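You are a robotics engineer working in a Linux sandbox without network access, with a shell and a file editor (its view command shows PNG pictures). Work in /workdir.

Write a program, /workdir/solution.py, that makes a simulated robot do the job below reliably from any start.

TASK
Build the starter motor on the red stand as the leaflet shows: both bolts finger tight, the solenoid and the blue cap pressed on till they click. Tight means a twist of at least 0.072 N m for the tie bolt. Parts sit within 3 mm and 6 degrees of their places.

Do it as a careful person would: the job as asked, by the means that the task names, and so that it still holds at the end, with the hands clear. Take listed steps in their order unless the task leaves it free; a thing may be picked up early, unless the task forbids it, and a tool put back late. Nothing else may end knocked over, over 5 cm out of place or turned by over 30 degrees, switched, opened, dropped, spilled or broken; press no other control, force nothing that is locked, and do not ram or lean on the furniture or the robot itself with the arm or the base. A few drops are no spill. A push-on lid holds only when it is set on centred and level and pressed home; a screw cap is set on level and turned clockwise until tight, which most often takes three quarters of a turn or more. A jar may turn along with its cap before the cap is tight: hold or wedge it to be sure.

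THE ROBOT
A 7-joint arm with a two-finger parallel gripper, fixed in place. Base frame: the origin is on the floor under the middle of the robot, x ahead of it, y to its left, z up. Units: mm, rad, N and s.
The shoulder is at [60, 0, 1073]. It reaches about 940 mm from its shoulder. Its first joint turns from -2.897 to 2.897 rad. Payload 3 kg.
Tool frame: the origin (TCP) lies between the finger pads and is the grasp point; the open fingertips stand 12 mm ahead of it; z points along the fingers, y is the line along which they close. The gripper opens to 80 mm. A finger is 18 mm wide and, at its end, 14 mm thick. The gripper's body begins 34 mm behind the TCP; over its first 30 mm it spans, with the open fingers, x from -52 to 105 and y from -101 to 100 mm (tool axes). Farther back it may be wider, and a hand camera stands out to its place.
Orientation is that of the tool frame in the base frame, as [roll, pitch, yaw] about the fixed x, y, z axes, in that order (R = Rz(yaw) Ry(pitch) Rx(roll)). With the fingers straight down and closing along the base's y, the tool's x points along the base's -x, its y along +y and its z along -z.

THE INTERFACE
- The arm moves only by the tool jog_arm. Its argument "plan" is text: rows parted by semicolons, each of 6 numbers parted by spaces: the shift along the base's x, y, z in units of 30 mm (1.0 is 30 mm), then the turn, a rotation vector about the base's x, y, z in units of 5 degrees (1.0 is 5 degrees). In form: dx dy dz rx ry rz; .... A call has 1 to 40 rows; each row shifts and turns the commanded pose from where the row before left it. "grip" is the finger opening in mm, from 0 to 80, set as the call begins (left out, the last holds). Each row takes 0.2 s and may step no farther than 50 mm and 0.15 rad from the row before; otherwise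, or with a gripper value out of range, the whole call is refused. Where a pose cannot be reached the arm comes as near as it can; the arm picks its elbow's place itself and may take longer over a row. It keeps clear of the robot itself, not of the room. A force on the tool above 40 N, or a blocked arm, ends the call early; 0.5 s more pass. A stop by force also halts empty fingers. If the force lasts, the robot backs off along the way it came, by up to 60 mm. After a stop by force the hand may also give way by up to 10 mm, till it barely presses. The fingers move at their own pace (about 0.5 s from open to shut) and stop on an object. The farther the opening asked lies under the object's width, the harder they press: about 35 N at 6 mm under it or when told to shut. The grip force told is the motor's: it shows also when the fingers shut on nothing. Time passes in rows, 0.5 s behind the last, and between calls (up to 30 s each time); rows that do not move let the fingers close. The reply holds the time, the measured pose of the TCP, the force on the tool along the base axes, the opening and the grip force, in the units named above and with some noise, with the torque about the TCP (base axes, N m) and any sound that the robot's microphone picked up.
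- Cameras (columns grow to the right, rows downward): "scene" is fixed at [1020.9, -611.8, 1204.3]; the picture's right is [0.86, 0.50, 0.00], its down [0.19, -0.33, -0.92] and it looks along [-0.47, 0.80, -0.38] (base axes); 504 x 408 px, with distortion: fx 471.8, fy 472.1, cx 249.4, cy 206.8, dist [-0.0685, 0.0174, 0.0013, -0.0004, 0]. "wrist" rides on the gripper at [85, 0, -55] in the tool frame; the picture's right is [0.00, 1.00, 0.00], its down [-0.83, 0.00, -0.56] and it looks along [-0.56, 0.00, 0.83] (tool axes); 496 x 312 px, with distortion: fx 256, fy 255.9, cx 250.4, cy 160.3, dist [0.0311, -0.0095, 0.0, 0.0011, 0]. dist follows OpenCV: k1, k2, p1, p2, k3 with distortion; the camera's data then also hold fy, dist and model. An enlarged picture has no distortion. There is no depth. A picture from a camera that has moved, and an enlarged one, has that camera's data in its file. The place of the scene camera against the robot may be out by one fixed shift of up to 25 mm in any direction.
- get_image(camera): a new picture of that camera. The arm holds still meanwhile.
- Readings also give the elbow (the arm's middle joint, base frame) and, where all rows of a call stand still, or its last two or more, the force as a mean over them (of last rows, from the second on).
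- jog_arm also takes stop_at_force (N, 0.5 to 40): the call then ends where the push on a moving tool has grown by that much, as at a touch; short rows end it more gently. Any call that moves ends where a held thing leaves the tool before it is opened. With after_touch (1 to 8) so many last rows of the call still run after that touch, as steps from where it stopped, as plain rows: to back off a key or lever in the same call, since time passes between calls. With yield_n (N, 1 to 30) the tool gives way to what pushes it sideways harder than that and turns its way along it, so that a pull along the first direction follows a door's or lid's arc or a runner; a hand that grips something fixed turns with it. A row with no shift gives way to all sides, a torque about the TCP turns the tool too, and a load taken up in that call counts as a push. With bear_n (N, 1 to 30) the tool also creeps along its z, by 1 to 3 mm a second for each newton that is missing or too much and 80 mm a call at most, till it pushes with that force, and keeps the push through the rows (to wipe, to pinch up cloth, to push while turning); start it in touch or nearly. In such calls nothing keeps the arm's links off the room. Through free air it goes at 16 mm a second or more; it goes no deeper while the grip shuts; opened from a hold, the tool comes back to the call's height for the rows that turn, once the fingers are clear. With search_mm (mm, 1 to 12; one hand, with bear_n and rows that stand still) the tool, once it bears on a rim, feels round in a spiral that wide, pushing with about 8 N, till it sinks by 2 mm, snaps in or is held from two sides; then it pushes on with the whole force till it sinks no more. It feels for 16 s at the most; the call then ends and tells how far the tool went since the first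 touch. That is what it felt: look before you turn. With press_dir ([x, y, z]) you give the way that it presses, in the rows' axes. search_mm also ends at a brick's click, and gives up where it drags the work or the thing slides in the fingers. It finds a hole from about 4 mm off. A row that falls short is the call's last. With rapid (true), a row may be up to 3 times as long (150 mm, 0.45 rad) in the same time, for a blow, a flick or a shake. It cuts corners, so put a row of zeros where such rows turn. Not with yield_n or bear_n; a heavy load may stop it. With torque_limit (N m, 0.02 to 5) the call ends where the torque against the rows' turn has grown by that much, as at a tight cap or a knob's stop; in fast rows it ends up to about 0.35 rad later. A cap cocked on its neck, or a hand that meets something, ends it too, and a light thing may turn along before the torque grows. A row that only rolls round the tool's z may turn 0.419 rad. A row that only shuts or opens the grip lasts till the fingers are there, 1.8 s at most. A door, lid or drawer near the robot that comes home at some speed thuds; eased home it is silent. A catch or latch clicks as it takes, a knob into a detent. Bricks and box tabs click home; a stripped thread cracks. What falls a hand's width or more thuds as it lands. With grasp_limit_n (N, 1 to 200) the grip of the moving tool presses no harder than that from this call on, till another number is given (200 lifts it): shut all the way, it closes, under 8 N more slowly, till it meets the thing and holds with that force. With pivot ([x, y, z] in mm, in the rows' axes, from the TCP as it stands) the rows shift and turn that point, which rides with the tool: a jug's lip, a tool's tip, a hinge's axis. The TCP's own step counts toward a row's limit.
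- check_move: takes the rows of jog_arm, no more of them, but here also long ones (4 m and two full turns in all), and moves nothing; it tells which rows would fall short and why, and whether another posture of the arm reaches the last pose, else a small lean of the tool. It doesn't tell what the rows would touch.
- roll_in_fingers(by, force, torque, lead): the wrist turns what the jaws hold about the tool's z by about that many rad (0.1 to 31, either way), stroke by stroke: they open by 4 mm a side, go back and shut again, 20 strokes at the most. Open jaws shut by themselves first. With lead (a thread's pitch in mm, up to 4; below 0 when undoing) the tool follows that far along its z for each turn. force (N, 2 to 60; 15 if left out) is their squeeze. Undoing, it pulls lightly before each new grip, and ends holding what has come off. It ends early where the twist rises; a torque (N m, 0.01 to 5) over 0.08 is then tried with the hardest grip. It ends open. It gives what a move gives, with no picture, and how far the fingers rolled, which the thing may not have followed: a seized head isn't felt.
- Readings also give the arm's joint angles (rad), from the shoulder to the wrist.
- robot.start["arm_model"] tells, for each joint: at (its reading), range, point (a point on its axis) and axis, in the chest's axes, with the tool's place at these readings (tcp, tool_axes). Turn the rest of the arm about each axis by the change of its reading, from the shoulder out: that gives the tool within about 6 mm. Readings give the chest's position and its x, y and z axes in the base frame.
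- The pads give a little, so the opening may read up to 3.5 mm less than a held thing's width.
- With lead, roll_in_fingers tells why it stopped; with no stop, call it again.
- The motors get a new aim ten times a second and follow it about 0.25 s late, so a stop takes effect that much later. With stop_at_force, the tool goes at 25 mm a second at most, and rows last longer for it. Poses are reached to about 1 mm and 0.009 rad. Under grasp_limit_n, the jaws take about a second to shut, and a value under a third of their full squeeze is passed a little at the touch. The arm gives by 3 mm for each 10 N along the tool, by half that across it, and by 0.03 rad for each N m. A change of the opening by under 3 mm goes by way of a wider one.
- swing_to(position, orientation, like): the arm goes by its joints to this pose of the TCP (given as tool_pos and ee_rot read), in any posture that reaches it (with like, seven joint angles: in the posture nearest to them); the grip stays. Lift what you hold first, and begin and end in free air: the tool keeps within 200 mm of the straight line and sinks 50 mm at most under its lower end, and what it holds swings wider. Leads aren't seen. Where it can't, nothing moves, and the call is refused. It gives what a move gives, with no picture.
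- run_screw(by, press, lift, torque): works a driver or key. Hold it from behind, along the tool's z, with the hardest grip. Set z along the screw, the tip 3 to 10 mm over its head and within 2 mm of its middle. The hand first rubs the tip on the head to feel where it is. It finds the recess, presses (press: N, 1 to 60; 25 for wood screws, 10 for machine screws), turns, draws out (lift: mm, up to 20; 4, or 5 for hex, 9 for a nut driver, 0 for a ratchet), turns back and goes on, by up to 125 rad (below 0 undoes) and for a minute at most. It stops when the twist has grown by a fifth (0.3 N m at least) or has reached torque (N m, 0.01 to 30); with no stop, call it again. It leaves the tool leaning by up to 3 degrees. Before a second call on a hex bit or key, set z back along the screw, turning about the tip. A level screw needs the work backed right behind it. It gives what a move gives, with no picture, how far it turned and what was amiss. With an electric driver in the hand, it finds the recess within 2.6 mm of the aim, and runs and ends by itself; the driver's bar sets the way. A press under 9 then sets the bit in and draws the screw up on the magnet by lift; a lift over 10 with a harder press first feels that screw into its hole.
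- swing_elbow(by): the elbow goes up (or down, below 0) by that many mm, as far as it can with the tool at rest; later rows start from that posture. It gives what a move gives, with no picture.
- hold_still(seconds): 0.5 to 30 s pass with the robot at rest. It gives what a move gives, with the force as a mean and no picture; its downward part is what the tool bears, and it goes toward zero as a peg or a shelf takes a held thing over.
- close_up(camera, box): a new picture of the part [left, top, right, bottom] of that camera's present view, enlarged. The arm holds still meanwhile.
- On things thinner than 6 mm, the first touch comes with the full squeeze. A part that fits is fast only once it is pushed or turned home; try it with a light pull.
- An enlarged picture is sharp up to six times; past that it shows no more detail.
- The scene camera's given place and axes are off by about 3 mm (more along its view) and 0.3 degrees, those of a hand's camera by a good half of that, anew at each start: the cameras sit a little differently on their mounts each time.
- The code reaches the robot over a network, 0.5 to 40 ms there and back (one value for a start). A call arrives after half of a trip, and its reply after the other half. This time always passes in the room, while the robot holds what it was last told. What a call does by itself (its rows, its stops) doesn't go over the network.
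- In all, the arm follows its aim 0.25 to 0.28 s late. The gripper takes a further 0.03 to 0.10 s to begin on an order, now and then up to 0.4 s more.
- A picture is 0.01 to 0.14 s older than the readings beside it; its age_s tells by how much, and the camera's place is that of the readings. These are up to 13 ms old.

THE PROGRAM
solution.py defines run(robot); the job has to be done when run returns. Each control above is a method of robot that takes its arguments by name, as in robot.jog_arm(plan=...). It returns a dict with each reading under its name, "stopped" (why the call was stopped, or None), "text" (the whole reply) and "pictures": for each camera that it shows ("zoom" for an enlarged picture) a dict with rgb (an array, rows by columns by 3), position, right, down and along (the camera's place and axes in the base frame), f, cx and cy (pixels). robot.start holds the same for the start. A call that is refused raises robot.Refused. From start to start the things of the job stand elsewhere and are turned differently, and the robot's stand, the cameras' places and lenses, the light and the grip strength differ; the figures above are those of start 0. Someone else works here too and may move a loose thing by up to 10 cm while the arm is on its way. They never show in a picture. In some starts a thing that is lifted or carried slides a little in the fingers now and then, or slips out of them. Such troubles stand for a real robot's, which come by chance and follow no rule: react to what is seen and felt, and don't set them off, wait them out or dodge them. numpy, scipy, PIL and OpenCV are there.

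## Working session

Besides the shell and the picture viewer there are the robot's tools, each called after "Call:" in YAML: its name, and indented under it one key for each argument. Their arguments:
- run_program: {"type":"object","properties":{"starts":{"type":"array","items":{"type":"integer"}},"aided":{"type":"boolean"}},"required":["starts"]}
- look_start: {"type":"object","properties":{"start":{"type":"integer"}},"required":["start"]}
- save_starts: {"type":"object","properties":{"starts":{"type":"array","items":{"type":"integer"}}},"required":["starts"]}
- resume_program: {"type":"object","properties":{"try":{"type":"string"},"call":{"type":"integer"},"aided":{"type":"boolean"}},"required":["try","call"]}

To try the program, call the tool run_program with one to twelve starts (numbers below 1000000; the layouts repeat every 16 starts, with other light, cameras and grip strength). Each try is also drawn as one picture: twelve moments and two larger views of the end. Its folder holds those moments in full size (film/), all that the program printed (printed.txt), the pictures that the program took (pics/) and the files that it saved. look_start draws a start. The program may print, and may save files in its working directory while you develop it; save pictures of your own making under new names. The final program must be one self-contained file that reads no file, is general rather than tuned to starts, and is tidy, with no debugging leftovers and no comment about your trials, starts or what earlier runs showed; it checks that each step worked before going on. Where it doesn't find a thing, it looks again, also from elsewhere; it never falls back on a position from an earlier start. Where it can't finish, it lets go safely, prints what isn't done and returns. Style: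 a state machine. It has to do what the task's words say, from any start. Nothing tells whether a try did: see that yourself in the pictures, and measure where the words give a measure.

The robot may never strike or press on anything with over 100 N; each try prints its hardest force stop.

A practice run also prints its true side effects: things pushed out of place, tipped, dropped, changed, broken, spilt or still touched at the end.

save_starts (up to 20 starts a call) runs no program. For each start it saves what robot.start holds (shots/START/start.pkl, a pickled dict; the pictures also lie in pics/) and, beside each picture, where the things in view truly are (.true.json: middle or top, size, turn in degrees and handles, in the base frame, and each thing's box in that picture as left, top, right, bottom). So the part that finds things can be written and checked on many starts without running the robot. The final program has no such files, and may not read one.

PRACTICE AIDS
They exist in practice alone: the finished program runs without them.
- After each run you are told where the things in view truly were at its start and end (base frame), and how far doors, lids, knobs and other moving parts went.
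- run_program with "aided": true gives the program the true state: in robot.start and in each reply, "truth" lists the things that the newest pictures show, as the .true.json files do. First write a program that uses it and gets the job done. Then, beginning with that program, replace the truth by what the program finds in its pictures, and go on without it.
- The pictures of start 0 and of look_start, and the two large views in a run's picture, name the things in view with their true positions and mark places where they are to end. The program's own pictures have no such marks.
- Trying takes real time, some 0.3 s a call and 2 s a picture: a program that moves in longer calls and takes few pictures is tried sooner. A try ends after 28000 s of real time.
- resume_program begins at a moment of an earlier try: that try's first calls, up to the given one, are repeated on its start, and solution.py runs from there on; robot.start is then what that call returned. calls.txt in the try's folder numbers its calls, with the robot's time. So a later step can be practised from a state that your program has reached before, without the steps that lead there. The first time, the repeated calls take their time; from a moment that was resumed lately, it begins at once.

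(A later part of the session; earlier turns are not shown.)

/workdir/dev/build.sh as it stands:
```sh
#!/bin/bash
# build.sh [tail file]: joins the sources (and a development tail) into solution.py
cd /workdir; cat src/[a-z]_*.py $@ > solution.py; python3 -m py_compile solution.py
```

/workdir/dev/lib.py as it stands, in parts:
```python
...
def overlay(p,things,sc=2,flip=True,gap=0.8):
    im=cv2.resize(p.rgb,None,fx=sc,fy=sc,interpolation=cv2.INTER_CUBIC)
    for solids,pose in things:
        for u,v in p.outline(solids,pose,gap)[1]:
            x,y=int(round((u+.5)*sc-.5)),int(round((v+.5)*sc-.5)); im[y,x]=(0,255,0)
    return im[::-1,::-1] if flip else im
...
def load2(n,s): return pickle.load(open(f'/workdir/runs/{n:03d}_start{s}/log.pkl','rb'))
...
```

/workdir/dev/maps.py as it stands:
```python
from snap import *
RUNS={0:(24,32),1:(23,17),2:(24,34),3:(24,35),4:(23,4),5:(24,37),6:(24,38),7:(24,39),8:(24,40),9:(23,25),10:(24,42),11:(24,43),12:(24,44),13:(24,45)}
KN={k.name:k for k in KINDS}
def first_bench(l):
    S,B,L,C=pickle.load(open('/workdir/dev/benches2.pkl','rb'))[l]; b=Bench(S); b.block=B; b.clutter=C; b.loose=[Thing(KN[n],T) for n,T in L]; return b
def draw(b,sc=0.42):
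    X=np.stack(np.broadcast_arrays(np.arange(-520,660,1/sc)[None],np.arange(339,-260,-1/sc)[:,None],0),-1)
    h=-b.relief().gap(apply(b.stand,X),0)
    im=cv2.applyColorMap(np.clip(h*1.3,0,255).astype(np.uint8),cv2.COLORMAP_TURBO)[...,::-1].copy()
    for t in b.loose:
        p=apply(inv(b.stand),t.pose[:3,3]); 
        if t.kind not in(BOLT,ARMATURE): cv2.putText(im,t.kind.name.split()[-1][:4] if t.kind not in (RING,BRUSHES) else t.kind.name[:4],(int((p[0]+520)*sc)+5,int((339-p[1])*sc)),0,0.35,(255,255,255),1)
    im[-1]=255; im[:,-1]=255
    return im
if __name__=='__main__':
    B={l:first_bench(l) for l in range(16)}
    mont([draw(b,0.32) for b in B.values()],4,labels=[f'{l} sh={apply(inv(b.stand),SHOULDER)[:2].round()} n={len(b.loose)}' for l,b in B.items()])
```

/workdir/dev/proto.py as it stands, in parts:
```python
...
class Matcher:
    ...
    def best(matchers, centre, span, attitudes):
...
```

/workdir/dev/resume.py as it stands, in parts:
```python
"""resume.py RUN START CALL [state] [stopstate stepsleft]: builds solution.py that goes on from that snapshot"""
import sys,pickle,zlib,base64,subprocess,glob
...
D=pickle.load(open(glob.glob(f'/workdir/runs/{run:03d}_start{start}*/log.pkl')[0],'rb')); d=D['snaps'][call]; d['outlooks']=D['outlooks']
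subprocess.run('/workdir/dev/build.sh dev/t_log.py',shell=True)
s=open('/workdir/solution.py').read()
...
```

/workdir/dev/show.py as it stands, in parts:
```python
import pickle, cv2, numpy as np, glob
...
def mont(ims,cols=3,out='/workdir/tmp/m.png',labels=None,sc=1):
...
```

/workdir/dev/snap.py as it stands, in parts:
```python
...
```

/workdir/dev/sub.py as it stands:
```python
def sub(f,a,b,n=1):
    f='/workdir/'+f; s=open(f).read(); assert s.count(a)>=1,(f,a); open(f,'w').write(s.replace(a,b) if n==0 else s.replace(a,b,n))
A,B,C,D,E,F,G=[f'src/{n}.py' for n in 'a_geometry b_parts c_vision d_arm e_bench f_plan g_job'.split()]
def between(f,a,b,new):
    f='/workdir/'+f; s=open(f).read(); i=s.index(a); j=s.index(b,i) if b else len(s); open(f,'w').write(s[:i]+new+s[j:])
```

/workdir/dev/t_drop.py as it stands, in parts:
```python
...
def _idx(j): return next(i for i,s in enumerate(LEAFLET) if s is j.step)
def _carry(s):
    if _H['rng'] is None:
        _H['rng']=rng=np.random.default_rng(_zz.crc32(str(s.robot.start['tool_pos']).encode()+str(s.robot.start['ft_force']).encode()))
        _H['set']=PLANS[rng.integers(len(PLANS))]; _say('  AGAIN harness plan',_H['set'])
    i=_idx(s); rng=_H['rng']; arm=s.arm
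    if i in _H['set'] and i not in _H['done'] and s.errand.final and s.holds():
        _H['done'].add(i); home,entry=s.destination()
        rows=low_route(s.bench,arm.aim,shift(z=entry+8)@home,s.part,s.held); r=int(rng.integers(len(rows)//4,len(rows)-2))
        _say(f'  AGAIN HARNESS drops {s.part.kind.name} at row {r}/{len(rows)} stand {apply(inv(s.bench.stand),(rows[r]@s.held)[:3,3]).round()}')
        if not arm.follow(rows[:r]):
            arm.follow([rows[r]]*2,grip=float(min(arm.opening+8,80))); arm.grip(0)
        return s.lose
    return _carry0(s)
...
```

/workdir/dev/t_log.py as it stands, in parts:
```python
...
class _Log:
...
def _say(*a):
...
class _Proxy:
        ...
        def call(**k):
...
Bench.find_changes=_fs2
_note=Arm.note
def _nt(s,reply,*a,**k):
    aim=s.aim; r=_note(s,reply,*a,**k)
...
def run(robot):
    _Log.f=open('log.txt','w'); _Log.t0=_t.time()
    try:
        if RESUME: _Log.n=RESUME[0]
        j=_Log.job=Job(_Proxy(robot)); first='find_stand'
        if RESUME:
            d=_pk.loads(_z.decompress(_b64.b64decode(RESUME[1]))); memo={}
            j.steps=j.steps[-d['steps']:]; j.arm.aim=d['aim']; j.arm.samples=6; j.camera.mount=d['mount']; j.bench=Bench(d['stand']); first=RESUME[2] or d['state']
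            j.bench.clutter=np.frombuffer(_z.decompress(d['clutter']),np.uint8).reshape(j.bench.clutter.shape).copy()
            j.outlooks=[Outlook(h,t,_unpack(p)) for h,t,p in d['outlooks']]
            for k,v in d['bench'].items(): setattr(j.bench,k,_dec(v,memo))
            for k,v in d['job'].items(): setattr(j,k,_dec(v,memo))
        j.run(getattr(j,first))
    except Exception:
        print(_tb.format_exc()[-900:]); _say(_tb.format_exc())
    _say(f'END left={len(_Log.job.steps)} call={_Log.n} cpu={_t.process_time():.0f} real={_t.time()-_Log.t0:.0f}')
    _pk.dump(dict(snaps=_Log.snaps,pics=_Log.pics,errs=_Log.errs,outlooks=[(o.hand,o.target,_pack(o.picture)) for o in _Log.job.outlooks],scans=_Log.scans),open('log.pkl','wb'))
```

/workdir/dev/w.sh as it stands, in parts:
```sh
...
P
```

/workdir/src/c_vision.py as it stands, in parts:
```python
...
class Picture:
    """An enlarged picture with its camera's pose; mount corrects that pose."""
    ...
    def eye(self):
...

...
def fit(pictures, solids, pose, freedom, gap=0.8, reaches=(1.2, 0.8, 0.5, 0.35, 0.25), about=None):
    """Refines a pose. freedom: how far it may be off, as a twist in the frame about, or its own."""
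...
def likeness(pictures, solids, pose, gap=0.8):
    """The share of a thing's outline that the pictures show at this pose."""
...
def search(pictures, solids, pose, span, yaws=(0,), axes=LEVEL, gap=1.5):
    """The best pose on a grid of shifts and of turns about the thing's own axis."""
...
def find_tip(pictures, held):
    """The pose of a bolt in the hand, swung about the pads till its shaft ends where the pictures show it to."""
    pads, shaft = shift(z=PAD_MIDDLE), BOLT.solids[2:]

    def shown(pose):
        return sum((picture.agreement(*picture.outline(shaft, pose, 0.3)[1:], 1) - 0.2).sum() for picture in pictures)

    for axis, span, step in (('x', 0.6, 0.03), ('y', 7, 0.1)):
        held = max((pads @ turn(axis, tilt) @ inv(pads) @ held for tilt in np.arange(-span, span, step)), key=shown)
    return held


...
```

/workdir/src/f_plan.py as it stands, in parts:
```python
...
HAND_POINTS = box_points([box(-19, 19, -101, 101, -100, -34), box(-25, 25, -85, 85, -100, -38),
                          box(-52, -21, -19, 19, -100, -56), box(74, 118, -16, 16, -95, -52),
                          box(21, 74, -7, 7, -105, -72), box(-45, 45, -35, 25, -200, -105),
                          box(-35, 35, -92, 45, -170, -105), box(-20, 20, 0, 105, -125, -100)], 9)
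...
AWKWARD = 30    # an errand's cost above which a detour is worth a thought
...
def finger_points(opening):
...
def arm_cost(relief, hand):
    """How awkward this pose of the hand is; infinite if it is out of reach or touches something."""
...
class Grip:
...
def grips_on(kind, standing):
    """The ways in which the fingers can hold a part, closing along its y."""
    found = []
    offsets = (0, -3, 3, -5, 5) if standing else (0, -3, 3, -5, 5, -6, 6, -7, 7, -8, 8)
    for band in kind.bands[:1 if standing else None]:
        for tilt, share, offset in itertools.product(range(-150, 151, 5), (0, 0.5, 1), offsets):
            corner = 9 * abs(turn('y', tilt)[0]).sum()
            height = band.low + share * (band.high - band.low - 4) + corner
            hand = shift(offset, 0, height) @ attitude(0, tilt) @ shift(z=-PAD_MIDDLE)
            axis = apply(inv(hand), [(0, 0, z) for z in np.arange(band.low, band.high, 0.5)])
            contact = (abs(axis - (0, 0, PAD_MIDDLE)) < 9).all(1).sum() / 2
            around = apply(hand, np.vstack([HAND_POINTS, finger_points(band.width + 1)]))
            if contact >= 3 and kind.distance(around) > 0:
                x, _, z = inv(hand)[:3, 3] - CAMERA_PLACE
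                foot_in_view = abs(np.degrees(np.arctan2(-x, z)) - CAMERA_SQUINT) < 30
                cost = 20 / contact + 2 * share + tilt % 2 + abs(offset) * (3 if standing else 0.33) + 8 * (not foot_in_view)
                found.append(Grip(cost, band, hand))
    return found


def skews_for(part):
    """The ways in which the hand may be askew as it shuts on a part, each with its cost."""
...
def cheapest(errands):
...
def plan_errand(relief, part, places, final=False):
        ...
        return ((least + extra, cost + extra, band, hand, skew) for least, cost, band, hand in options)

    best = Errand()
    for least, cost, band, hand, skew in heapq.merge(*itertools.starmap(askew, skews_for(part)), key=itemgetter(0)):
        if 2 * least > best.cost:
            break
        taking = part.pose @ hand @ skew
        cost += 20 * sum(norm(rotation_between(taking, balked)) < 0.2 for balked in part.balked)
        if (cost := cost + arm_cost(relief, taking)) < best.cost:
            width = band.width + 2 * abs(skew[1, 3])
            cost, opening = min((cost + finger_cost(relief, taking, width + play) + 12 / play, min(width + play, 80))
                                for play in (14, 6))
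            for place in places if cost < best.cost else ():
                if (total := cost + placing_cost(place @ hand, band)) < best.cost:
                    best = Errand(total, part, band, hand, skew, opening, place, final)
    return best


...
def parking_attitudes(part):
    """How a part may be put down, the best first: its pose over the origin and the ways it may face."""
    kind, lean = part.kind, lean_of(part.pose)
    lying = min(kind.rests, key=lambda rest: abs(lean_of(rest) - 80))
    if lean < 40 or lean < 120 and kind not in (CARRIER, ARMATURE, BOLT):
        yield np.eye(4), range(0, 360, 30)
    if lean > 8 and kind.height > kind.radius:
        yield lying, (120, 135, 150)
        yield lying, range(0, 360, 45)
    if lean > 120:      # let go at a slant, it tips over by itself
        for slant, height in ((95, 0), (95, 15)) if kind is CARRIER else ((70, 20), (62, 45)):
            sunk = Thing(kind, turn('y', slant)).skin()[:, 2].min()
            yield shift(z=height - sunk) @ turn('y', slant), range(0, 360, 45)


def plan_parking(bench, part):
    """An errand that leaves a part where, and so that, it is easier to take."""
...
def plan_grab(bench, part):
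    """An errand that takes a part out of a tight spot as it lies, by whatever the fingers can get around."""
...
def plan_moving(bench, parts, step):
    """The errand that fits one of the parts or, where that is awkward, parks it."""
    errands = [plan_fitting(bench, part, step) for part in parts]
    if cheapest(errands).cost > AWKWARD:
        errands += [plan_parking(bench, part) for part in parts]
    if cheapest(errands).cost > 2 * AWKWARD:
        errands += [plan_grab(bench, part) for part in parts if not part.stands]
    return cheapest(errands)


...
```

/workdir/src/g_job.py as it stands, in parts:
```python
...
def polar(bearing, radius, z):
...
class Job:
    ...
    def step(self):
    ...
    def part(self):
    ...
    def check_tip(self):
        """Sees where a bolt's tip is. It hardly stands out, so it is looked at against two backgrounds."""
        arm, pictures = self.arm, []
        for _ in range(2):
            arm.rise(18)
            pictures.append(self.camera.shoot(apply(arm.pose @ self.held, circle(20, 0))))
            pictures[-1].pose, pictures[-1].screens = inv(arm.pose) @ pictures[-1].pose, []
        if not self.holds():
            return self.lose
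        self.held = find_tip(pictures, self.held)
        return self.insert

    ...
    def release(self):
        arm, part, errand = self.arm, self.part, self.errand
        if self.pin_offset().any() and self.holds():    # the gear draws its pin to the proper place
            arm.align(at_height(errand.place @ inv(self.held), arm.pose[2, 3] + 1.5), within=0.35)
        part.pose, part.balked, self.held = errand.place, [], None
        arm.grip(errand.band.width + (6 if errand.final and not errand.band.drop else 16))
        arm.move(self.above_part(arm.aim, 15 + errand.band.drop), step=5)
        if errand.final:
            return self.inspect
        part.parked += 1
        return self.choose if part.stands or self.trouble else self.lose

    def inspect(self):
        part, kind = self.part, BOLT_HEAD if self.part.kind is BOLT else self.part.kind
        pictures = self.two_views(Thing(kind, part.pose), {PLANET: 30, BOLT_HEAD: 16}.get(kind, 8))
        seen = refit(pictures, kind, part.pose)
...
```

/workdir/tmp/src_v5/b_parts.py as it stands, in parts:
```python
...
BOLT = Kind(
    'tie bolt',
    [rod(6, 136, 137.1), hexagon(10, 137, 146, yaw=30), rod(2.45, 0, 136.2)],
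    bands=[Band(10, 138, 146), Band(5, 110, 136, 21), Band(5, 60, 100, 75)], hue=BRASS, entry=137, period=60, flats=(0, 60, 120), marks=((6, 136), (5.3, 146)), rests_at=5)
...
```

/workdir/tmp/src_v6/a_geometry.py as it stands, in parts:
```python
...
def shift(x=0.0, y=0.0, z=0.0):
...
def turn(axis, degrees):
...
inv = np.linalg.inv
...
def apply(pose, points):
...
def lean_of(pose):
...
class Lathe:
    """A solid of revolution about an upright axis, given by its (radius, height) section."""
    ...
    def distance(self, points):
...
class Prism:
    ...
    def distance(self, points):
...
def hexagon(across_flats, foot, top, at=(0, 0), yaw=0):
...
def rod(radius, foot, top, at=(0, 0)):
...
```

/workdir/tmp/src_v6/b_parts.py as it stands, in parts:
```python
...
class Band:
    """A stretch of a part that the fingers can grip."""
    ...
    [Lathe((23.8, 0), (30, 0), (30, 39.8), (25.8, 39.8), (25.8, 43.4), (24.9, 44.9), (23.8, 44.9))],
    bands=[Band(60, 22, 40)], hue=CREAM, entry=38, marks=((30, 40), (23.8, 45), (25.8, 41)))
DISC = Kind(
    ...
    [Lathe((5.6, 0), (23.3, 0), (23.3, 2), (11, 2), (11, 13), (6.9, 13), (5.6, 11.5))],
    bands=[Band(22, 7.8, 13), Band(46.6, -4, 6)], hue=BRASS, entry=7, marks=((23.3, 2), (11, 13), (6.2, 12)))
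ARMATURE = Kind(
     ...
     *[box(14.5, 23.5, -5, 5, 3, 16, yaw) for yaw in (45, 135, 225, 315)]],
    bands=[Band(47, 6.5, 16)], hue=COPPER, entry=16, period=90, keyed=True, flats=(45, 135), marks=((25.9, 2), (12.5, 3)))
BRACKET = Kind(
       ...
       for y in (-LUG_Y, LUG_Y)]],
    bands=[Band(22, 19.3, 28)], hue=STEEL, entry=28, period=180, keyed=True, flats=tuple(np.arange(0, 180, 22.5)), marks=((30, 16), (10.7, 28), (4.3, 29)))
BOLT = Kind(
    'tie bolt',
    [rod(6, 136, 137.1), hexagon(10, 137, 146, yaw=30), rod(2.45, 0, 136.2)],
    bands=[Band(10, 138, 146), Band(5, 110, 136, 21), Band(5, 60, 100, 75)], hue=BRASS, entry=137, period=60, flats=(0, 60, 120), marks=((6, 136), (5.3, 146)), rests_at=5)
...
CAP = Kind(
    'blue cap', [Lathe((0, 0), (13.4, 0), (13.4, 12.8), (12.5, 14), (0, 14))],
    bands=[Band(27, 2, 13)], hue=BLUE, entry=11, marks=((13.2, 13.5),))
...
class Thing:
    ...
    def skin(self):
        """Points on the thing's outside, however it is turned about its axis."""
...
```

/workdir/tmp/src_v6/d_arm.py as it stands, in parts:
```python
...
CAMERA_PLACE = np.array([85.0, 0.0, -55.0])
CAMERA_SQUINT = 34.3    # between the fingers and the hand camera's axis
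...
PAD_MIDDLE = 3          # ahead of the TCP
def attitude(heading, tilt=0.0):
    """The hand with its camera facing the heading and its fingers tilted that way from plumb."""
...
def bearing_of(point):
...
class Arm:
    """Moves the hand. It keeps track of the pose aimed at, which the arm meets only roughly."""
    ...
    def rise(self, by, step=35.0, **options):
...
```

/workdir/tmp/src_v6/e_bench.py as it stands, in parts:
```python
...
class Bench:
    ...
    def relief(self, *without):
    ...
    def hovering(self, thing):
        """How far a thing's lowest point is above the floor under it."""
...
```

```bash
cd /workdir/dev; python3 - <<'E'
s=open('t_log.py').read()
s=s.replace("_note=Arm.note\n","""_ft=find_tip
def find_tip(pictures,held):
    r=_ft(pictures,held)
    _Log.tips.append((_Log.n,[dict(rgb=p.rgb,f=p.f,middle=p.middle,pose=p.pose) for p in pictures],held,r)); _say(f'  tip moved {(r-held)[:3,3].round(2)}'); return r
_Log.tips=[]
_note=Arm.note
""",1).replace("scans=_Log.scans)","scans=_Log.scans,tips=_Log.tips)")
open('t_log.py','w').write(s)
E
python3 resume.py 31 87 360 - run_down 5; OMP_NUM_THREADS=1 nohup nice python3 p6.py 5 2 0 2 5 6 8 9 10 11 13 15 16 > /tmp/p6.txt 2>&1 &
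```

```text
carry 6
```

Call:
resume_program:
  try: "031_start87"
  call: 360

```text
start 87: the program ran to its end; ended at 1084 s after 84 calls; force stops 0; side effects: none; picture: runs/032_start87/film.png
truly, at the start (base frame, mm): pinion drive middle [182.0, 517.0, 770.0], turned -2.0 degrees; planet carrier middle [413.0, 752.0, 772.0], turned 170.0 degrees; planet gear middle [168.0, 611.0, 746.0], turned 85.0 degrees; planet gear middle [556.0, 629.0, 746.0], turned 163.0 degrees; planet gear middle [337.0, 599.0, 746.0], turned -46.0 degrees; ring gear middle [537.0, 334.0, 762.0], turned 3.0 degrees; bearing disc middle [649.0, 256.0, 746.0], turned -95.0 degrees; rewound armature middle [264.0, 788.0, 822.0], turned -45.0 degrees; field yoke middle [398.0, 409.0, 774.0], turned 38.0 degrees; brush ring middle [288.0, 555.0, 748.0], turned -137.0 degrees; rear bracket middle [604.0, 151.0, 754.0], turned -119.0 degrees; solenoid core middle [793.0, 238.0, 768.0], turned 65.0 degrees; return spring middle [293.0, 716.0, 802.0], turned -40.0 degrees; tie bolt middle [305.0, 750.0, 818.0], turned -45.0 degrees; tie bolt middle [339.0, 716.0, 818.0], turned -45.0 degrees; solenoid can middle [677.0, 438.0, 781.0], turned -170.0 degrees
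truly, at the end (base frame, mm): ring gear middle [421.0, 541.0, 835.0], turned 63.0 degrees; rewound armature middle [421.0, 541.0, 893.0], turned 16.0 degrees; field yoke middle [421.0, 541.0, 886.0], turned 39.0 degrees; rear bracket middle [422.0, 541.0, 935.0], turned -45.0 degrees; solenoid core middle [793.0, 238.0, 768.0], turned 65.0 degrees; return spring middle [293.0, 716.0, 802.0], turned -40.0 degrees; tie bolt middle [395.0, 515.0, 881.0], turned -74.0 degrees; tie bolt middle [447.0, 567.0, 875.0], turned -40.0 degrees; solenoid can middle [677.0, 438.0, 781.0], turned -170.0 degrees; dust cap middle [504.0, 424.0, 747.0], turned -88.0 degrees; leaflet middle [643.0, 742.0, 873.0], turned -45.0 degrees
Stopped at the tie bolt: None.
Not done: tie bolt, solenoid core, return spring, solenoid can, blue cap
```

```bash
cd /workdir/dev; ./w.sh 32 87 360 450 | grep -v roll_in | cut -c1-170 | head -40; cat > tp.py <<'E'
"""tp.py RUN:START ... tip pictures"""
from lib import *
def tips(run,s):
    for n,ps,h,r in load2(run,s)['tips']:
        P=[]
        for d in ps:
            T=d['pose']; P.append(Picture(dict(rgb=d['rgb'],f=d['f'],cx=d['middle'][0],cy=d['middle'][1],position=T[:3,3],right=T[:3,0],down=T[:3,1],along=T[:3,2])))
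        yield n,P,h,r
if __name__=='__main__':
    ims=[];lab=[]
    for a in sys.argv[1:]:
        run,s=map(int,a.split(':'))
        for n,P,h,r in tips(run,s):
            r=find_tip(P,h); print(a,n,(r-h)[:3,3])
            for p in P: ims.append(overlay(p,[(BOLT.solids[2:],r)],1,gap=1.0)[:,130:366].copy()); lab.append(f'{s} {n}')
    mont(ims,min(8,len(ims)),labels=lab)
E
python3 tp.py 32:87; cat /tmp/p6.txt | cut -c1-220
```

```text
CHECK_GRIP tie bolt call=364
see [0] 0.54 stand[-0.3 37.0 206.5 0.1 -0.1 48.0] grip[-0.4 0.0 0.6 0.0 -0.0 -17.8]
CHECK_TIP tie bolt call=365
tip moved [ 2.32  0.93 -0.01]
#374 20 F8 p=[446.5, 565.9, 958.1] F=[0.0, -0.4, 1.0] w=9.0 row 20: TOUCH
INSPECT tie bolt call=376
see [1, 2] 0.67 stand[-0.0 36.6 67.5 -0.0 0.0 89.9]
RUN_DOWN tie bolt call=380
best 4 0.61 stand[0.00 36.56 64.05 -0.00 -0.00 88.93] lean 0 of 0.53/0 0.53/0 0.46/0
AGAIN the bolt does not go in
RUN_DOWN tie bolt call=393
best 6 0.61 stand[0.32 36.69 62.63 -0.00 -0.00 110.25] lean 0 of 0.60/0 0.59/0
AGAIN the bolt does not go in
RUN_DOWN tie bolt call=403
best 8 0.58 stand[0.14 36.83 62.14 -0.00 0.00 125.22] lean 0 of 0.55/0
LOCATE tie bolt call=416
see [9] 0.52 stand[-228.3 66.2 5.0 0.0 -0.0 57.2]
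see [9] 0.66 stand[-230.7 66.1 5.0 0.8 0.6 57.3]
tie bolt cost 4.3 tilt 0 lean 1>0 partlean 1>0 w10 z150 open 24.0 skew 0,0
see [10] 0.48 stand[-231.2 64.6 5.0 0.7 1.3 57.4]
CHECK_GRIP tie bolt call=429
see [11] 0.58 stand[-0.6 -37.9 208.1 0.1 -0.0 41.7] grip[0.1 -0.0 -0.7 -0.0 -0.2 -11.9]
CHECK_TIP tie bolt call=430
tip moved [ 0.77  0.38 -0.  ]
#438 20 F8 p=[394.5, 514.3, 958.2] F=[-0.4, -0.5, 0.5] w=9.2 row 19: TOUCH
INSPECT tie bolt call=440
see [12, 13] 0.62 stand[-0.0 -37.1 67.1 -0.0 -0.0 94.5]
RUN_DOWN tie bolt call=444
32:87 369 [ 2.32  0.93 -0.01]
32:87 434 [ 0.77  0.38 -0.  ]
pinion drive L10 lean 180 at [ -36. -168.] dir 24: [park drive90 c54 w38 z32 60>30] [fit c33 w24 z63 14>80] 21
pinion drive L12 lean 180 at [ -29. -118.] dir -0: [grab drive180 c44 w38 z24 0>0] [park drive90 c54 w38 z27 60>30] [fit c26 w24 z67 41>50] 20
pinion drive L12 lean 90 at [-105.  -92.] dir 20: [park drive90 c33 w24 z58 0>0] [fit c19 w24 z67 50>40] 18
pinion drive L0 lean 90 at [-188.  188.] dir -69: [park drive90 c62 w24 z59 14>14] [fit c36 w24 z66 31>60] 62
planet gear L15 lean 90 at [-32.  79.] dir -13: [fit c7 w18.5 z17 0>0] 2
planet gear L3 lean 90 at [ -10. -113.] dir 100: [fit c7 w18.5 z15 5>5] 2
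ring gear L7 lean 180 at [ 146. -137.] dir 5: [grab  gear180 c43 w60 z18 0>0] [grab  gear180 c72 w60 z18 0>0] [grab  gear180 c102 w61 z18 0>0] [grab  gear180 c132 w60 z18 0>0] 19
ring gear L13 lean 180 at [-129. -165.] dir 17: [grab  gear180 c45 w60 z18 15>15] [grab  gear180 c74 w61 z18 15>15] [grab  gear180 c104 w61 z18 15>15] [grab  gear180 c134 w61 z18 15>15] 33
ring gear L5 lean 90 at [ -49. -125.] dir 71: [fit c24 w60 z35 20>70] 3
ring gear L15 lean 90 at [151. -36.] dir 111: [fit c34 w60 z36 42>55] 5
bearing disc L12 lean 180 at [130. -24.] dir -0: [grab  disc180 c55 w46 z-2 15>15] [grab  disc180 c76 w46 z-3 15>15] [grab  disc180 c105 w47 z-3 15>15] [grab  disc180 c135 w47 z-3 15>15] 15
bearing disc L3 lean 180 at [194.  51.] dir 11: [grab  disc180 c56 w47 z-7 0>0] [grab  disc180 c71 w47 z-1 0>0] [grab  disc180 c101 w47 z-1 0>0] [grab  disc180 c131 w47 z-1 0>0] 9
field yoke L4 lean 90 at [ 55. 165.] dir -2: [fit c34 w60 z74 46>50] 6
field yoke L3 lean 90 at [226.  79.] dir 41: [fit c20 w60 z18 15>75] 5
field yoke L12 lean 180 at [217.  78.] dir -0: [park  yoke90 c44 w60 z17 55>35] [fit c16 w60 z67 20>70] 9
field yoke L15 lean 180 at [-109.   20.] dir 127: [grab  yoke180 c46 w60 z28 0>0] [park  yoke90 c64 w60 z17 60>30] [fit c16 w60 z67 20>70] 12
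brush ring L6 lean 180 at [160.   6.] dir 13: [grab  ring180 c54 w52 z-1 30>30] [grab  ring180 c73 w52 z2 0>0] [grab  ring180 c102 w52 z2 0>0] [grab  ring180 c131 w52 z2 0>0] 23
brush ring L3 lean 180 at [ 274. -116.] dir 11: [grab  ring180 c43 w52 z2 0>0] [grab  ring180 c71 w52 z2 0>0] [grab  ring180 c101 w52 z2 0>0] [grab  ring180 c131 w52 z2 0>0] 10
brush ring L6 lean 98 at [-101.  -11.] dir 62: [grab  ring98 c56 w17 z8 0>0] [fit c34 w47 z20 31>80] 14
brush ring L9 lean 98 at [102. 168.] dir -175: [grab  ring98 c58 w21 z4 0>0] [fit c33 w47 z21 25>75] 16
rear bracket L0 lean 90 at [171. -87.] dir 67: [grab acket90 c49 w60 z10 0>0] [fit c45 w22 z34 41>50] 14
rear bracket L5 lean 90 at [148. -39.] dir 54: [fit c20 w22 z33 31>60] 1
rear bracket L12 lean 180 at [169.  -7.] dir -0: [grab acket180 c49 w61 z8 30>30] [grab acket180 c75 w60 z7 0>0] [grab acket180 c103 w60 z7 0>0] [grab acket180 c135 w60 z7 0>0] 22
rear bracket L14 lean 180 at [176. -65.] dir 8: [grab acket180 c48 w58 z1 0>0] [grab acket180 c75 w60 z7 0>0] [grab acket180 c102 w60 z7 0>0] [grab acket180 c133 w60 z7 0>0] 32
rear bracket L11 lean 149 at [ 269. -134.] dir -172: [grab acket149 c45 w60 z7 15>15] [grab acket149 c76 w62 z7 0>0] [grab acket149 c105 w61 z7 15>15] [grab acket149 c134 w61 z7 0>0] 16
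rear bracket L14 lean 149 at [ 189. -162.] dir 158: [grab acket149 c46 w62 z8 15>15] [grab acket149 c76 w60 z8 15>15] [grab acket149 c106 w60 z8 15>15] [grab acket149 c136 w60 z8 15>15] 29
tie bolt L0 lean 89 at [-72.  92.] dir -139: [fit c4 w10 z150 0>0] 4
tie bolt L0 lean 89 at [-105.   52.] dir 59: [fit c4 w10 z150 0>0] 1
solenoid core L2 lean 90 at [ 70. 154.] dir -49: [fit c37 w22 z39 22>70] 9
solenoid core L3 lean 90 at [223.  23.] dir 101: [fit c23 w22 z45 20>70] 6
solenoid can L9 lean 180 at [147. -81.] dir 29: [park d can90 c37 w44 z11 50>40] [fit c24 w44 z13 20>70] 9
solenoid can L3 lean 180 at [193.  21.] dir 11: [park d can90 c38 w44 z11 50>40] [fit c16 w44 z50 20>70] 5
solenoid can L8 lean 90 at [265.  79.] dir -171: [park d can0 c42 w44 z52 50>40] [fit c13 w44 z52 40>40] 20
solenoid can L4 lean 90 at [ 305. -103.] dir -154: [park d can0 c42 w44 z49 18>75] [fit c12 w44 z52 35>35] 16
blue cap L9 lean 180 at [207. -71.] dir 29: [grab e cap180 c46 w27 z-0 0>0] [grab e cap180 c74 w27 z-0 0>0] [grab e cap180 c104 w27 z-0 0>0] [grab e cap180 c134 w27 z-0 0>0] 16
blue cap L13 lean 180 at [177.   0.] dir 17: [grab e cap180 c51 w26 z-3 30>30] [grab e cap180 c76 w27 z-2 15>15] [grab e cap180 c107 w25 z-2 15>15] [grab e cap180 c136 w26 z-2 15>15] 23
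blue cap L11 lean 90 at [143.  61.] dir -73: [park e cap90 c59 w27 z13 31>31] [fit c26 w27 z13 14>80] 9
blue cap L7 lean 90 at [118. -89.] dir -22: [fit c18 w27 z19 30>60] 2
```

View /workdir/tmp/m.png

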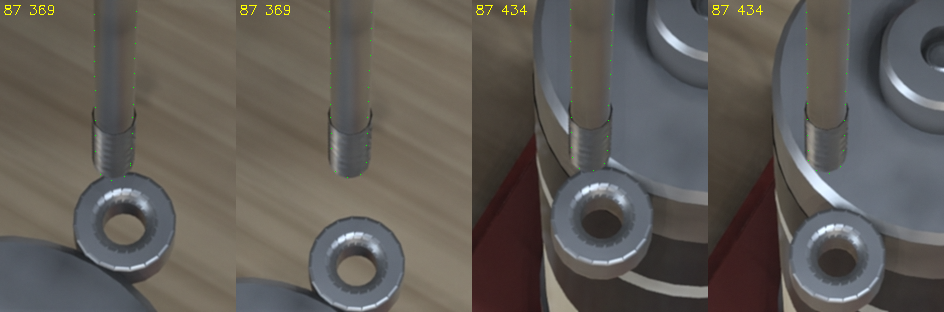

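```bash
cd /workdir/dev; python3 - <<'E'
from tp import *
T=list(tips(32,87)); res=[]
for r in (2.6,2.7,2.8,2.9,3.0):
  for L in (14,15,16,17,18):
    S=[rod(2.45,L-0.1,136.2),rod(r,0,L)]; sc=[];mv=[]
    for n,P,h,rr in T:
        p=fit(P,S,rr,(0,0,0,0.01,0.01,0),0.3,(0.8,0.5,0.3,0.25),np.eye(4)); sc.append(likeness(P,S,p,0.3)); mv.append((p-rr)[:2,3])
    res.append((np.mean(sc),r,L,np.array(mv).ravel()))
for x in sorted(res,key=lambda x:-x[0])[:6]: print(x)
E
```

```text
(np.float64(0.5533396386397229), 2.6, 15, array([-0.07, -0.09,  0.13, -0.02]))
(np.float64(0.5520325427261054), 3.0, 14, array([-0.41, -0.02, -0.35,  0.02]))
(np.float64(0.5459378987929239), 2.9, 14, array([-0.38, -0.  , -0.28,  0.  ]))
(np.float64(0.5436342948237612), 2.7, 15, array([-0.19, -0.1 ,  0.01, -0.04]))
(np.float64(0.542743268263865), 2.7, 14, array([-0.36, -0.1 , -0.16, -0.04]))
(np.float64(0.5378893175204043), 2.6, 14, array([-0.28, -0.09, -0.14, -0.01]))
```

```bash
cd /workdir/dev; python3 - <<'E'
from sub import *
sub(B,"[rod(6, 136, 137.1), hexagon(10, 137, 146, yaw=30), rod(2.45, 0, 136.2)],","[rod(6, 136, 137.1), hexagon(10, 137, 146, yaw=30), rod(2.45, 14, 136.2), rod(2.7, 0, 14.5)],")
sub(C,"(('x', 0.6, 0.03), ('y', 7, 0.1))","(('x', 1, 0.03), ('y', 7, 0.08))")
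sub(G,"            arm.rise(18)\n            pictures","            arm.rise(20)\n            pictures")
E
python3 tp.py 32:87; python3 - <<'E'
from p1 import *
b=first_bench(0); b.loose=[]; R=b.relief(); spot=polar(bearing_of(b.stand[:3,3])-25,520,b.height)
print('min TCP height / cost by tilt and heading')
for tilt in (-80,-75,-70,-65,-60,-55,-50,-45,20,25,30,35,40,50,60):
    row=''
    for hd in range(-180,180,15):
        for z in range(6,130,2):
            c=arm_cost(R,shift(*spot+(0,0,z))@attitude(bearing_of(spot)+hd,-tilt))
            if c<np.inf: row+=f' {z}/{c:.0f}'; break
        else: row+=' -'
    print(tilt,row)
E
```

```text
32:87 369 [ 1.96  0.88 -0.01]
32:87 434 [ 0.51  0.33 -0.  ]
min TCP height / cost by tilt and heading
-80  112/20 112/19 112/21 - - - - - - - - - - - - - - 112/13 112/11 112/11 112/12 112/12 112/13 112/16
-75  106/15 106/18 106/20 - - - - - - - - - - - - - 122/15 106/14 106/10 106/10 106/11 106/11 106/12 106/13
-70  98/13 98/16 98/19 - - - - - - - - - - - - - 98/14 98/10 98/9 98/10 98/10 98/10 98/11 98/12
-65  90/12 90/15 90/18 - - - - - - - - - - - - - 90/10 90/10 90/8 90/9 90/9 90/10 90/10 90/11
-60  82/11 82/14 82/17 - - - - - - - - - - - - - 82/8 82/8 82/7 82/8 82/8 82/9 82/9 82/10
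-55  72/10 72/13 72/16 - - - - - - - - - - - - - 72/8 72/8 72/7 72/7 72/7 72/8 72/9 72/9
-50  62/10 62/13 62/16 - - - - - 116/14 - - - - - - - 62/10 62/6 62/6 62/6 62/7 62/7 62/8 62/8
-45  52/9 52/12 52/15 - - - - 52/11 70/15 56/34 - - - - - 56/31 52/9 52/6 52/5 52/6 52/6 52/7 52/7 52/8
20  6/22 6/22 6/24 6/9 6/5 6/4 6/3 6/3 6/3 6/2 6/2 6/2 6/2 6/2 6/2 6/2 6/2 6/2 6/2 6/3 6/3 6/8 6/17 6/20
25  6/30 6/29 6/26 6/15 6/6 6/5 6/4 6/3 6/3 6/3 6/2 6/2 6/2 6/2 6/2 6/2 6/2 6/3 6/3 6/3 6/4 6/13 6/23 6/28
30  52/33 32/34 6/32 6/24 6/10 6/5 6/5 6/4 6/4 6/3 6/3 6/3 6/3 6/3 6/3 6/3 6/3 6/3 6/3 6/4 6/8 6/18 6/29 32/33
35  116/34 98/35 40/35 6/26 6/11 6/6 6/5 6/5 6/4 6/4 6/4 6/3 6/3 6/3 6/3 6/3 6/3 6/4 6/4 6/5 6/10 6/42 40/32 98/33
40  - - 96/36 6/27 10/10 6/7 6/6 6/5 6/5 6/4 6/4 6/4 6/4 6/4 6/4 6/4 6/4 6/4 6/5 6/6 10/9 6/38 96/33 -
50  - - - - 8/10 8/9 8/7 8/7 8/6 8/6 8/6 8/5 8/5 8/5 8/5 8/8 8/8 8/6 8/6 8/9 8/8 - - -
60  - - - - 22/15 22/11 22/9 22/8 22/8 22/7 22/7 22/7 22/7 22/7 22/11 22/14 22/16 22/13 22/9 22/21 50/12 - - -
```

```bash
cd /workdir/dev; python3 - <<'E'
from sub import *
between(F,"    for band in kind.bands[:1 if standing else None]:","    return found\n\n\ndef skews_for",'''    for band, tilt, share, offset in itertools.product(
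            kind.bands[:1 if standing else None], range(-160, 161, 5), (0, 0.5, 1), offsets):
        depth = share * (band.high - band.low - 4) + 9 * abs(turn('y', tilt)[0]).sum()     # of the pads' middle
        height = band.low + depth if abs(tilt) < 105 else band.high - depth
        hand = shift(offset, 0, height) @ attitude(0, tilt) @ shift(z=-PAD_MIDDLE)
        axis = apply(inv(hand), [(0, 0, z) for z in np.arange(band.low, band.high, 0.5)])
        contact = (abs(axis - (0, 0, PAD_MIDDLE)) < 9).all(1).sum() / 2
        around = apply(hand, np.vstack([HAND_POINTS, finger_points(band.width + 1)]))
        if contact >= 3 and any(kind.distance(apply(turn('z', yaw), around)) > 0 for yaw in (0, 90 * (not standing))):
            x, _, z = inv(hand)[:3, 3] - CAMERA_PLACE
            foot_hidden = abs(np.degrees(np.arctan2(-x, z)) - CAMERA_SQUINT) > 30
            cost = 20 / contact + 2 * share + tilt % 2 + abs(offset) * (3 if standing else 0.33) + 8 * foot_hidden
            found.append(Grip(cost, band, hand))
''')
sub(F,'''        if (cost := cost + arm_cost(relief, taking)) < best.cost:
''','''        cost += arm_cost(relief, taking)
        if cost < best.cost and (part.stands or kind.distance(apply(hand, finger_points(band.width + 3))) > 0):
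''')
sub(F,"else ((70, 20), (62, 45)):","else ((75, 25), (75, 50), (70, 62)):")
sub(F,"turn('y', slant), range(0, 360, 45)","turn('y', slant), range(0, 360, 30)")
sub(F,'''    if cheapest(errands).cost > 2 * AWKWARD:
        errands += [plan_grab(bench, part) for part in parts if not part.stands]
    return cheapest(errands)''','''    errands += [plan_grab(bench, part) for part in parts
                if not part.stands and cheapest(errands).cost > (3 if lean_of(part.pose) > 120 else 2) * AWKWARD]
    return cheapest(errands)''')
sub(B,"bands=[Band(60, 22, 40)]","bands=[Band(60, 22, 40), Band(60, 4, 22)]")
sub(B,"Band(46.6, -4, 6)","Band(46.6, -3, 7)")
sub(B,"bands=[Band(47, 6.5, 16)]","bands=[Band(47, 6.5, 16), Band(51.7, -3, 8)]")
sub(B,"bands=[Band(22, 19.3, 28)]","bands=[Band(22, 19.3, 28), Band(60, 1, 16)]")
E
(OMP_NUM_THREADS=1 timeout 560 python3 p6.py 5 2 6 9 16 5 0 > /tmp/a.txt 2>&1 & OMP_NUM_THREADS=1 timeout 560 python3 p6.py 5 2 10 1 8 15 > /tmp/b.txt 2>&1; wait); cat /tmp/a.txt /tmp/b.txt | cut -c1-220
```

```text
bearing disc L10 lean 180 at [ 106. -134.] dir 24: [park  disc75 c45 w46.6 z-8 30>75] [fit c21 w22 z22 26>50] 22
bearing disc L12 lean 180 at [219.  51.] dir -0: [park  disc75 c54 w46.6 z-8 50>55] [fit c20 w22 z22 25>50] 27
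brush ring L2 lean 180 at [ 77. 148.] dir 34: [grab  ring180 c77 w52 z-7 15>15] [park  ring75 c68 w51.7 z-7 30>75] [fit c22 w47 z23 15>60] 32
brush ring L5 lean 180 at [318.  53.] dir 13: [park  ring75 c48 w51.7 z-7 30>75] [fit c17 w47 z24 20>55] 11
brush ring L4 lean 98 at [414.  50.] dir -148: [fit c22 w47 z20 18>80] 5
brush ring L8 lean 98 at [211.  19.] dir -179: [fit c26 w47 z22 28>70] 5
blue cap L0 lean 180 at [204.  66.] dir -47: [park e cap75 c47 w27 z-5 30>75] [fit c16 w27 z16 15>60] 19
blue cap L3 lean 180 at [-94. -14.] dir 11: [grab e cap180 c58 w27 z-0 0>0] [park e cap90 c69 w27 z-8 60>30] [fit c27 w27 z17 50>40] 13
blue cap L15 lean 90 at [ 91. 106.] dir -152: [park e cap90 c44 w27 z-0 27>27] [fit c35 w27 z20 14>80] 14
blue cap L6 lean 90 at [ 185. -176.] dir 117: [fit c17 w27 z16 35>55] 2
ring gear L13 lean 180 at [-118. -136.] dir 17: [park  gear90 c48 w60 z26 55>35] [fit c24 w60 z34 18>75] 24
ring gear L13 lean 180 at [-118. -135.] dir 17: [park  gear90 c54 w60 z26 55>35] [fit c24 w60 z34 18>75] 24
ring gear L5 lean 90 at [  10. -125.] dir -115: [fit c23 w60 z34 18>75] 7
ring gear L13 lean 90 at [ -99. -102.] dir -138: [fit c16 w60 z37 50>40] 5
pinion drive L14 lean 180 at [-112. -115.] dir 8: [park drive90 c48 w38 z11 60>30] [fit c23 w24 z65 22>70] 18
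pinion drive L3 lean 180 at [-83. 117.] dir 11: [park drive75 c54 w38 z10 25>80] [fit c15 w24 z67 25>50] 29
pinion drive L6 lean 90 at [-204.  -67.] dir 167: [park drive90 c50 w38 z27 27>27] [fit c38 w24 z63 10>80] 31
pinion drive L3 lean 90 at [ 67. 161.] dir -141: [park drive90 c34 w38 z27 10>10] [fit c25 w24 z67 45>45] 20
rear bracket L10 lean 90 at [  2. 109.] dir 68: [fit c35 w22 z33 38>60] 9
rear bracket L12 lean 90 at [  39. -111.] dir 97: [grab acket90 c47 w62 z6 0>0] [fit c31 w22 z33 30>60] 29
rear bracket L12 lean 180 at [152. -68.] dir -0: [park acket75 c42 w60 z1 30>75] [fit c16 w22 z32 5>70] 9
rear bracket L0 lean 180 at [ 132. -151.] dir -47: [park acket75 c51 w60 z1 30>75] [fit c12 w22 z34 35>40] 13
rear bracket L2 lean 149 at [196. -96.] dir 21: [park acket75 c36 w60 z3 39>35] [fit c12 w22 z34 35>40] 6
rear bracket L12 lean 149 at [ 133. -177.] dir 147: [park acket75 c36 w60 z3 39>35] [fit c18 w22 z33 18>60] 7
planet carrier L5 lean 72 at [-44. 123.] dir 168: [fit c29 w42 z58 28>45] 5
planet carrier L1 lean 72 at [ -59. -136.] dir -92: [fit c22 w42 z51 15>60] 3
planet carrier L11 lean 180 at [  7. 115.] dir -13: [park rrier95 c53 w12 z9 20>65] 16
planet carrier L0 lean 180 at [ -9. 134.] dir -47: [park rrier95 c53 w12 z8 35>50] 15
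planet carrier L0 lean 136 at [26. 92.] dir 136: [park rrier95 c39 w12 z10 26>15] 9
planet carrier L4 lean 136 at [-396.   -7.] dir 176: [park rrier72 c54 w12 z29 37>30] [fit c15 w42 z52 52>20] 13
field yoke L8 lean 90 at [177.  32.] dir -132: [fit c18 w60 z65 10>80] 7
field yoke L2 lean 90 at [-19. 143.] dir 26: [fit c50 w60 z34 10>80] 6
field yoke L1 lean 180 at [164.  40.] dir 19: [park  yoke90 c38 w60 z12 40>50] [fit c21 w60 z65 10>80] 10
field yoke L14 lean 180 at [188.  42.] dir 8: [park  yoke90 c38 w60 z12 30>60] [fit c15 w60 z68 30>60] 11
solenoid can L11 lean 180 at [197.   8.] dir -13: [park d can90 c37 w44 z11 50>40] [park d can0 c69 w44 z55 10>80] [fit c13 w44 z52 40>40] 37
solenoid can L14 lean 180 at [176.  84.] dir 8: [park d can90 c37 w44 z11 40>50] [fit c30 w44 z12 15>75] 12
solenoid can L0 lean 90 at [193. -95.] dir 133: [park d can90 c29 w44 z9 0>0] [park d can0 c65 w44 z48 10>80] [fit c16 w44 z52 35>35] 55
solenoid can L0 lean 90 at [162. -63.] dir -21: [fit c14 w44 z52 50>40] 1
```

```bash
cd /workdir; for r in 23 24 25 26 27 28 29 30 31; do for d in runs/0${r}_start*; do [ -f $d/log.txt ] || continue; python3 - $d <<'E'
import sys,re
d=sys.argv[1]; L=open(d+'/log.txt').read().split('\n'); st=''; out=[]
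for i,l in enumerate(L):
    if re.match('[A-Z_]+ ',l) and 'call=' in l: st=re.sub(r' call.*','',l)
    if 'left the tool' in l and 'HARNESS' not in ' '.join(L[i-2:i]):
        z=float(re.search(r'p=\[(.*?)\]',l)[1].split(',')[2])-740; row=re.search(r'row (\d+)',l); n=re.search(r'jog_arm (\d+)',l)
        nxt=next((re.search(r'partlean (\d+)',m)[1] for m in L[i:] if 'partlean' in m),'LOST')
        out.append(f"{st.split()[0][:5]} {st.split(' ',1)[1][-7:]} z{z:.0f} {row and row[1]}/{n and n[1]} ->{nxt}")
if out: print(d[5:].replace('_start',':'),'; '.join(out))
E
done; done 2>&1 | cut -c1-250
```

```text
023:25 CARRY et gear z42 9/36 ->LOST; CARRY  spring z241 20/31 ->LOST
024:35 CARRY et gear z38 10/24 ->LOST; CARRY ng disc z54 14/30 ->LOST; TAKE ie bolt z192 8/12 ->LOST; CARRY id core z125 25/25 ->LOST
026:34 CARRY ng disc z30 9/34 ->LOST
027:48 TAKE ie bolt z187 7/12 ->LOST
027:49 CARRY ng disc z80 13/25 ->LOST
027:51 CARRY ng disc z45 17/33 ->LOST; TAKE ie bolt z187 8/12 ->LOST
027:56 CARRY sh ring z30 18/40 ->LOST; CARRY ie bolt z163 21/37 ->LOST
027:59 CARRY sh ring z174 33/40 ->LOST; CARRY sh ring z218 16/30 ->LOST; CARRY sh ring z95 10/30 ->LOST
027:61 CARRY et gear z54 15/31 ->LOST; CARRY bracket z69 10/30 ->LOST; TAKE ie bolt z197 9/12 ->LOST
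030:73 CARRY sh ring z77 9/30 ->1; CARRY sh ring z79 10/30 ->1; TAKE ie bolt z206 12/12 ->2
031:80 CARRY oid can z257 15/22 ->90; CARRY oid can z105 15/34 ->LOST
031:81 CARRY n drive z118 12/21 ->0
031:83 CARRY et gear z40 8/28 ->0
031:84 INSER carrier z122 4/4 ->LOST
031:92 CARRY carrier z113 12/19 ->72; CARRY ng gear z56 25/25 ->0; CARRY ng disc z45 7/20 ->0; CARRY id core z134 18/20 ->0
031:95 CARRY  spring z33 21/40 ->0
```

```bash
cd /workdir/dev; python3 - <<'E'
from sub import *
sub(G,'''        part.parked += 1
        return self.choose if part.stands or self.trouble else self.lose
''','''        part.parked += 1
        if part.stands or self.trouble:
            return self.choose
        part.pose = errand.place = shift(z=-self.bench.hovering(part)) @ part.pose
        return self.lose
''')
sub(B,"[Lathe((0, 0), (13.4, 0), (13.4, 12.8), (12.5, 14), (0, 14))]","[Lathe((0, 10), (11.3, 10), (11.3, 0), (13.4, 0), (13.4, 12.8), (12.5, 14), (0, 14))]")
s=open('t_drop.py').read()
s=s.replace("r=int(rng.integers(len(rows)//4,len(rows)-2))","r=int(rng.integers(len(rows)//4 if i not in(5,6,8,9,10,16) else len(rows)-9,len(rows)-2))")
s=s[:s.index('PLANS=[')]+'''
_pa=parking_attitudes
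def parking_attitudes(part):
    if _H.get('flip') is part:
        for slant,h in ((105,25),(105,50)) if part.stands else ((175,3),(165,20),(165,45)):
            yield shift(z=h-Thing(part.kind,turn('y',slant)).skin()[:,2].min())@turn('y',slant),range(0,360,30)
    else: yield from _pa(part)
_ps=plan_step
def plan_step(bench,step):
    i=_idx(_Log.job); part=next(t for t in bench.loose if t.kind is step.kind); n=_H.setdefault('n',Counter())
    if lean_of(part.pose)>120: n[i]=9
    if -i in _H.get('set',()) and i and n[i]<2:
        n[i]+=1; _H['flip']=part; e=plan_parking(bench,part)
        if e.part: _say('  AGAIN HARNESS flips',part.kind.name); part.parked=-1; return e
    _H['flip']=None
    return _ps(bench,step)
PLANS=[(-6,9,16),(6,-9,10),(5,-10,16),(-5,9,-16),(6,8,10),(-6,-9,-16)]
'''
open('t_drop.py','w').write(s)
E
cd ..; dev/build.sh dev/t_log.py dev/t_drop.py
```

```text
(no output)
```

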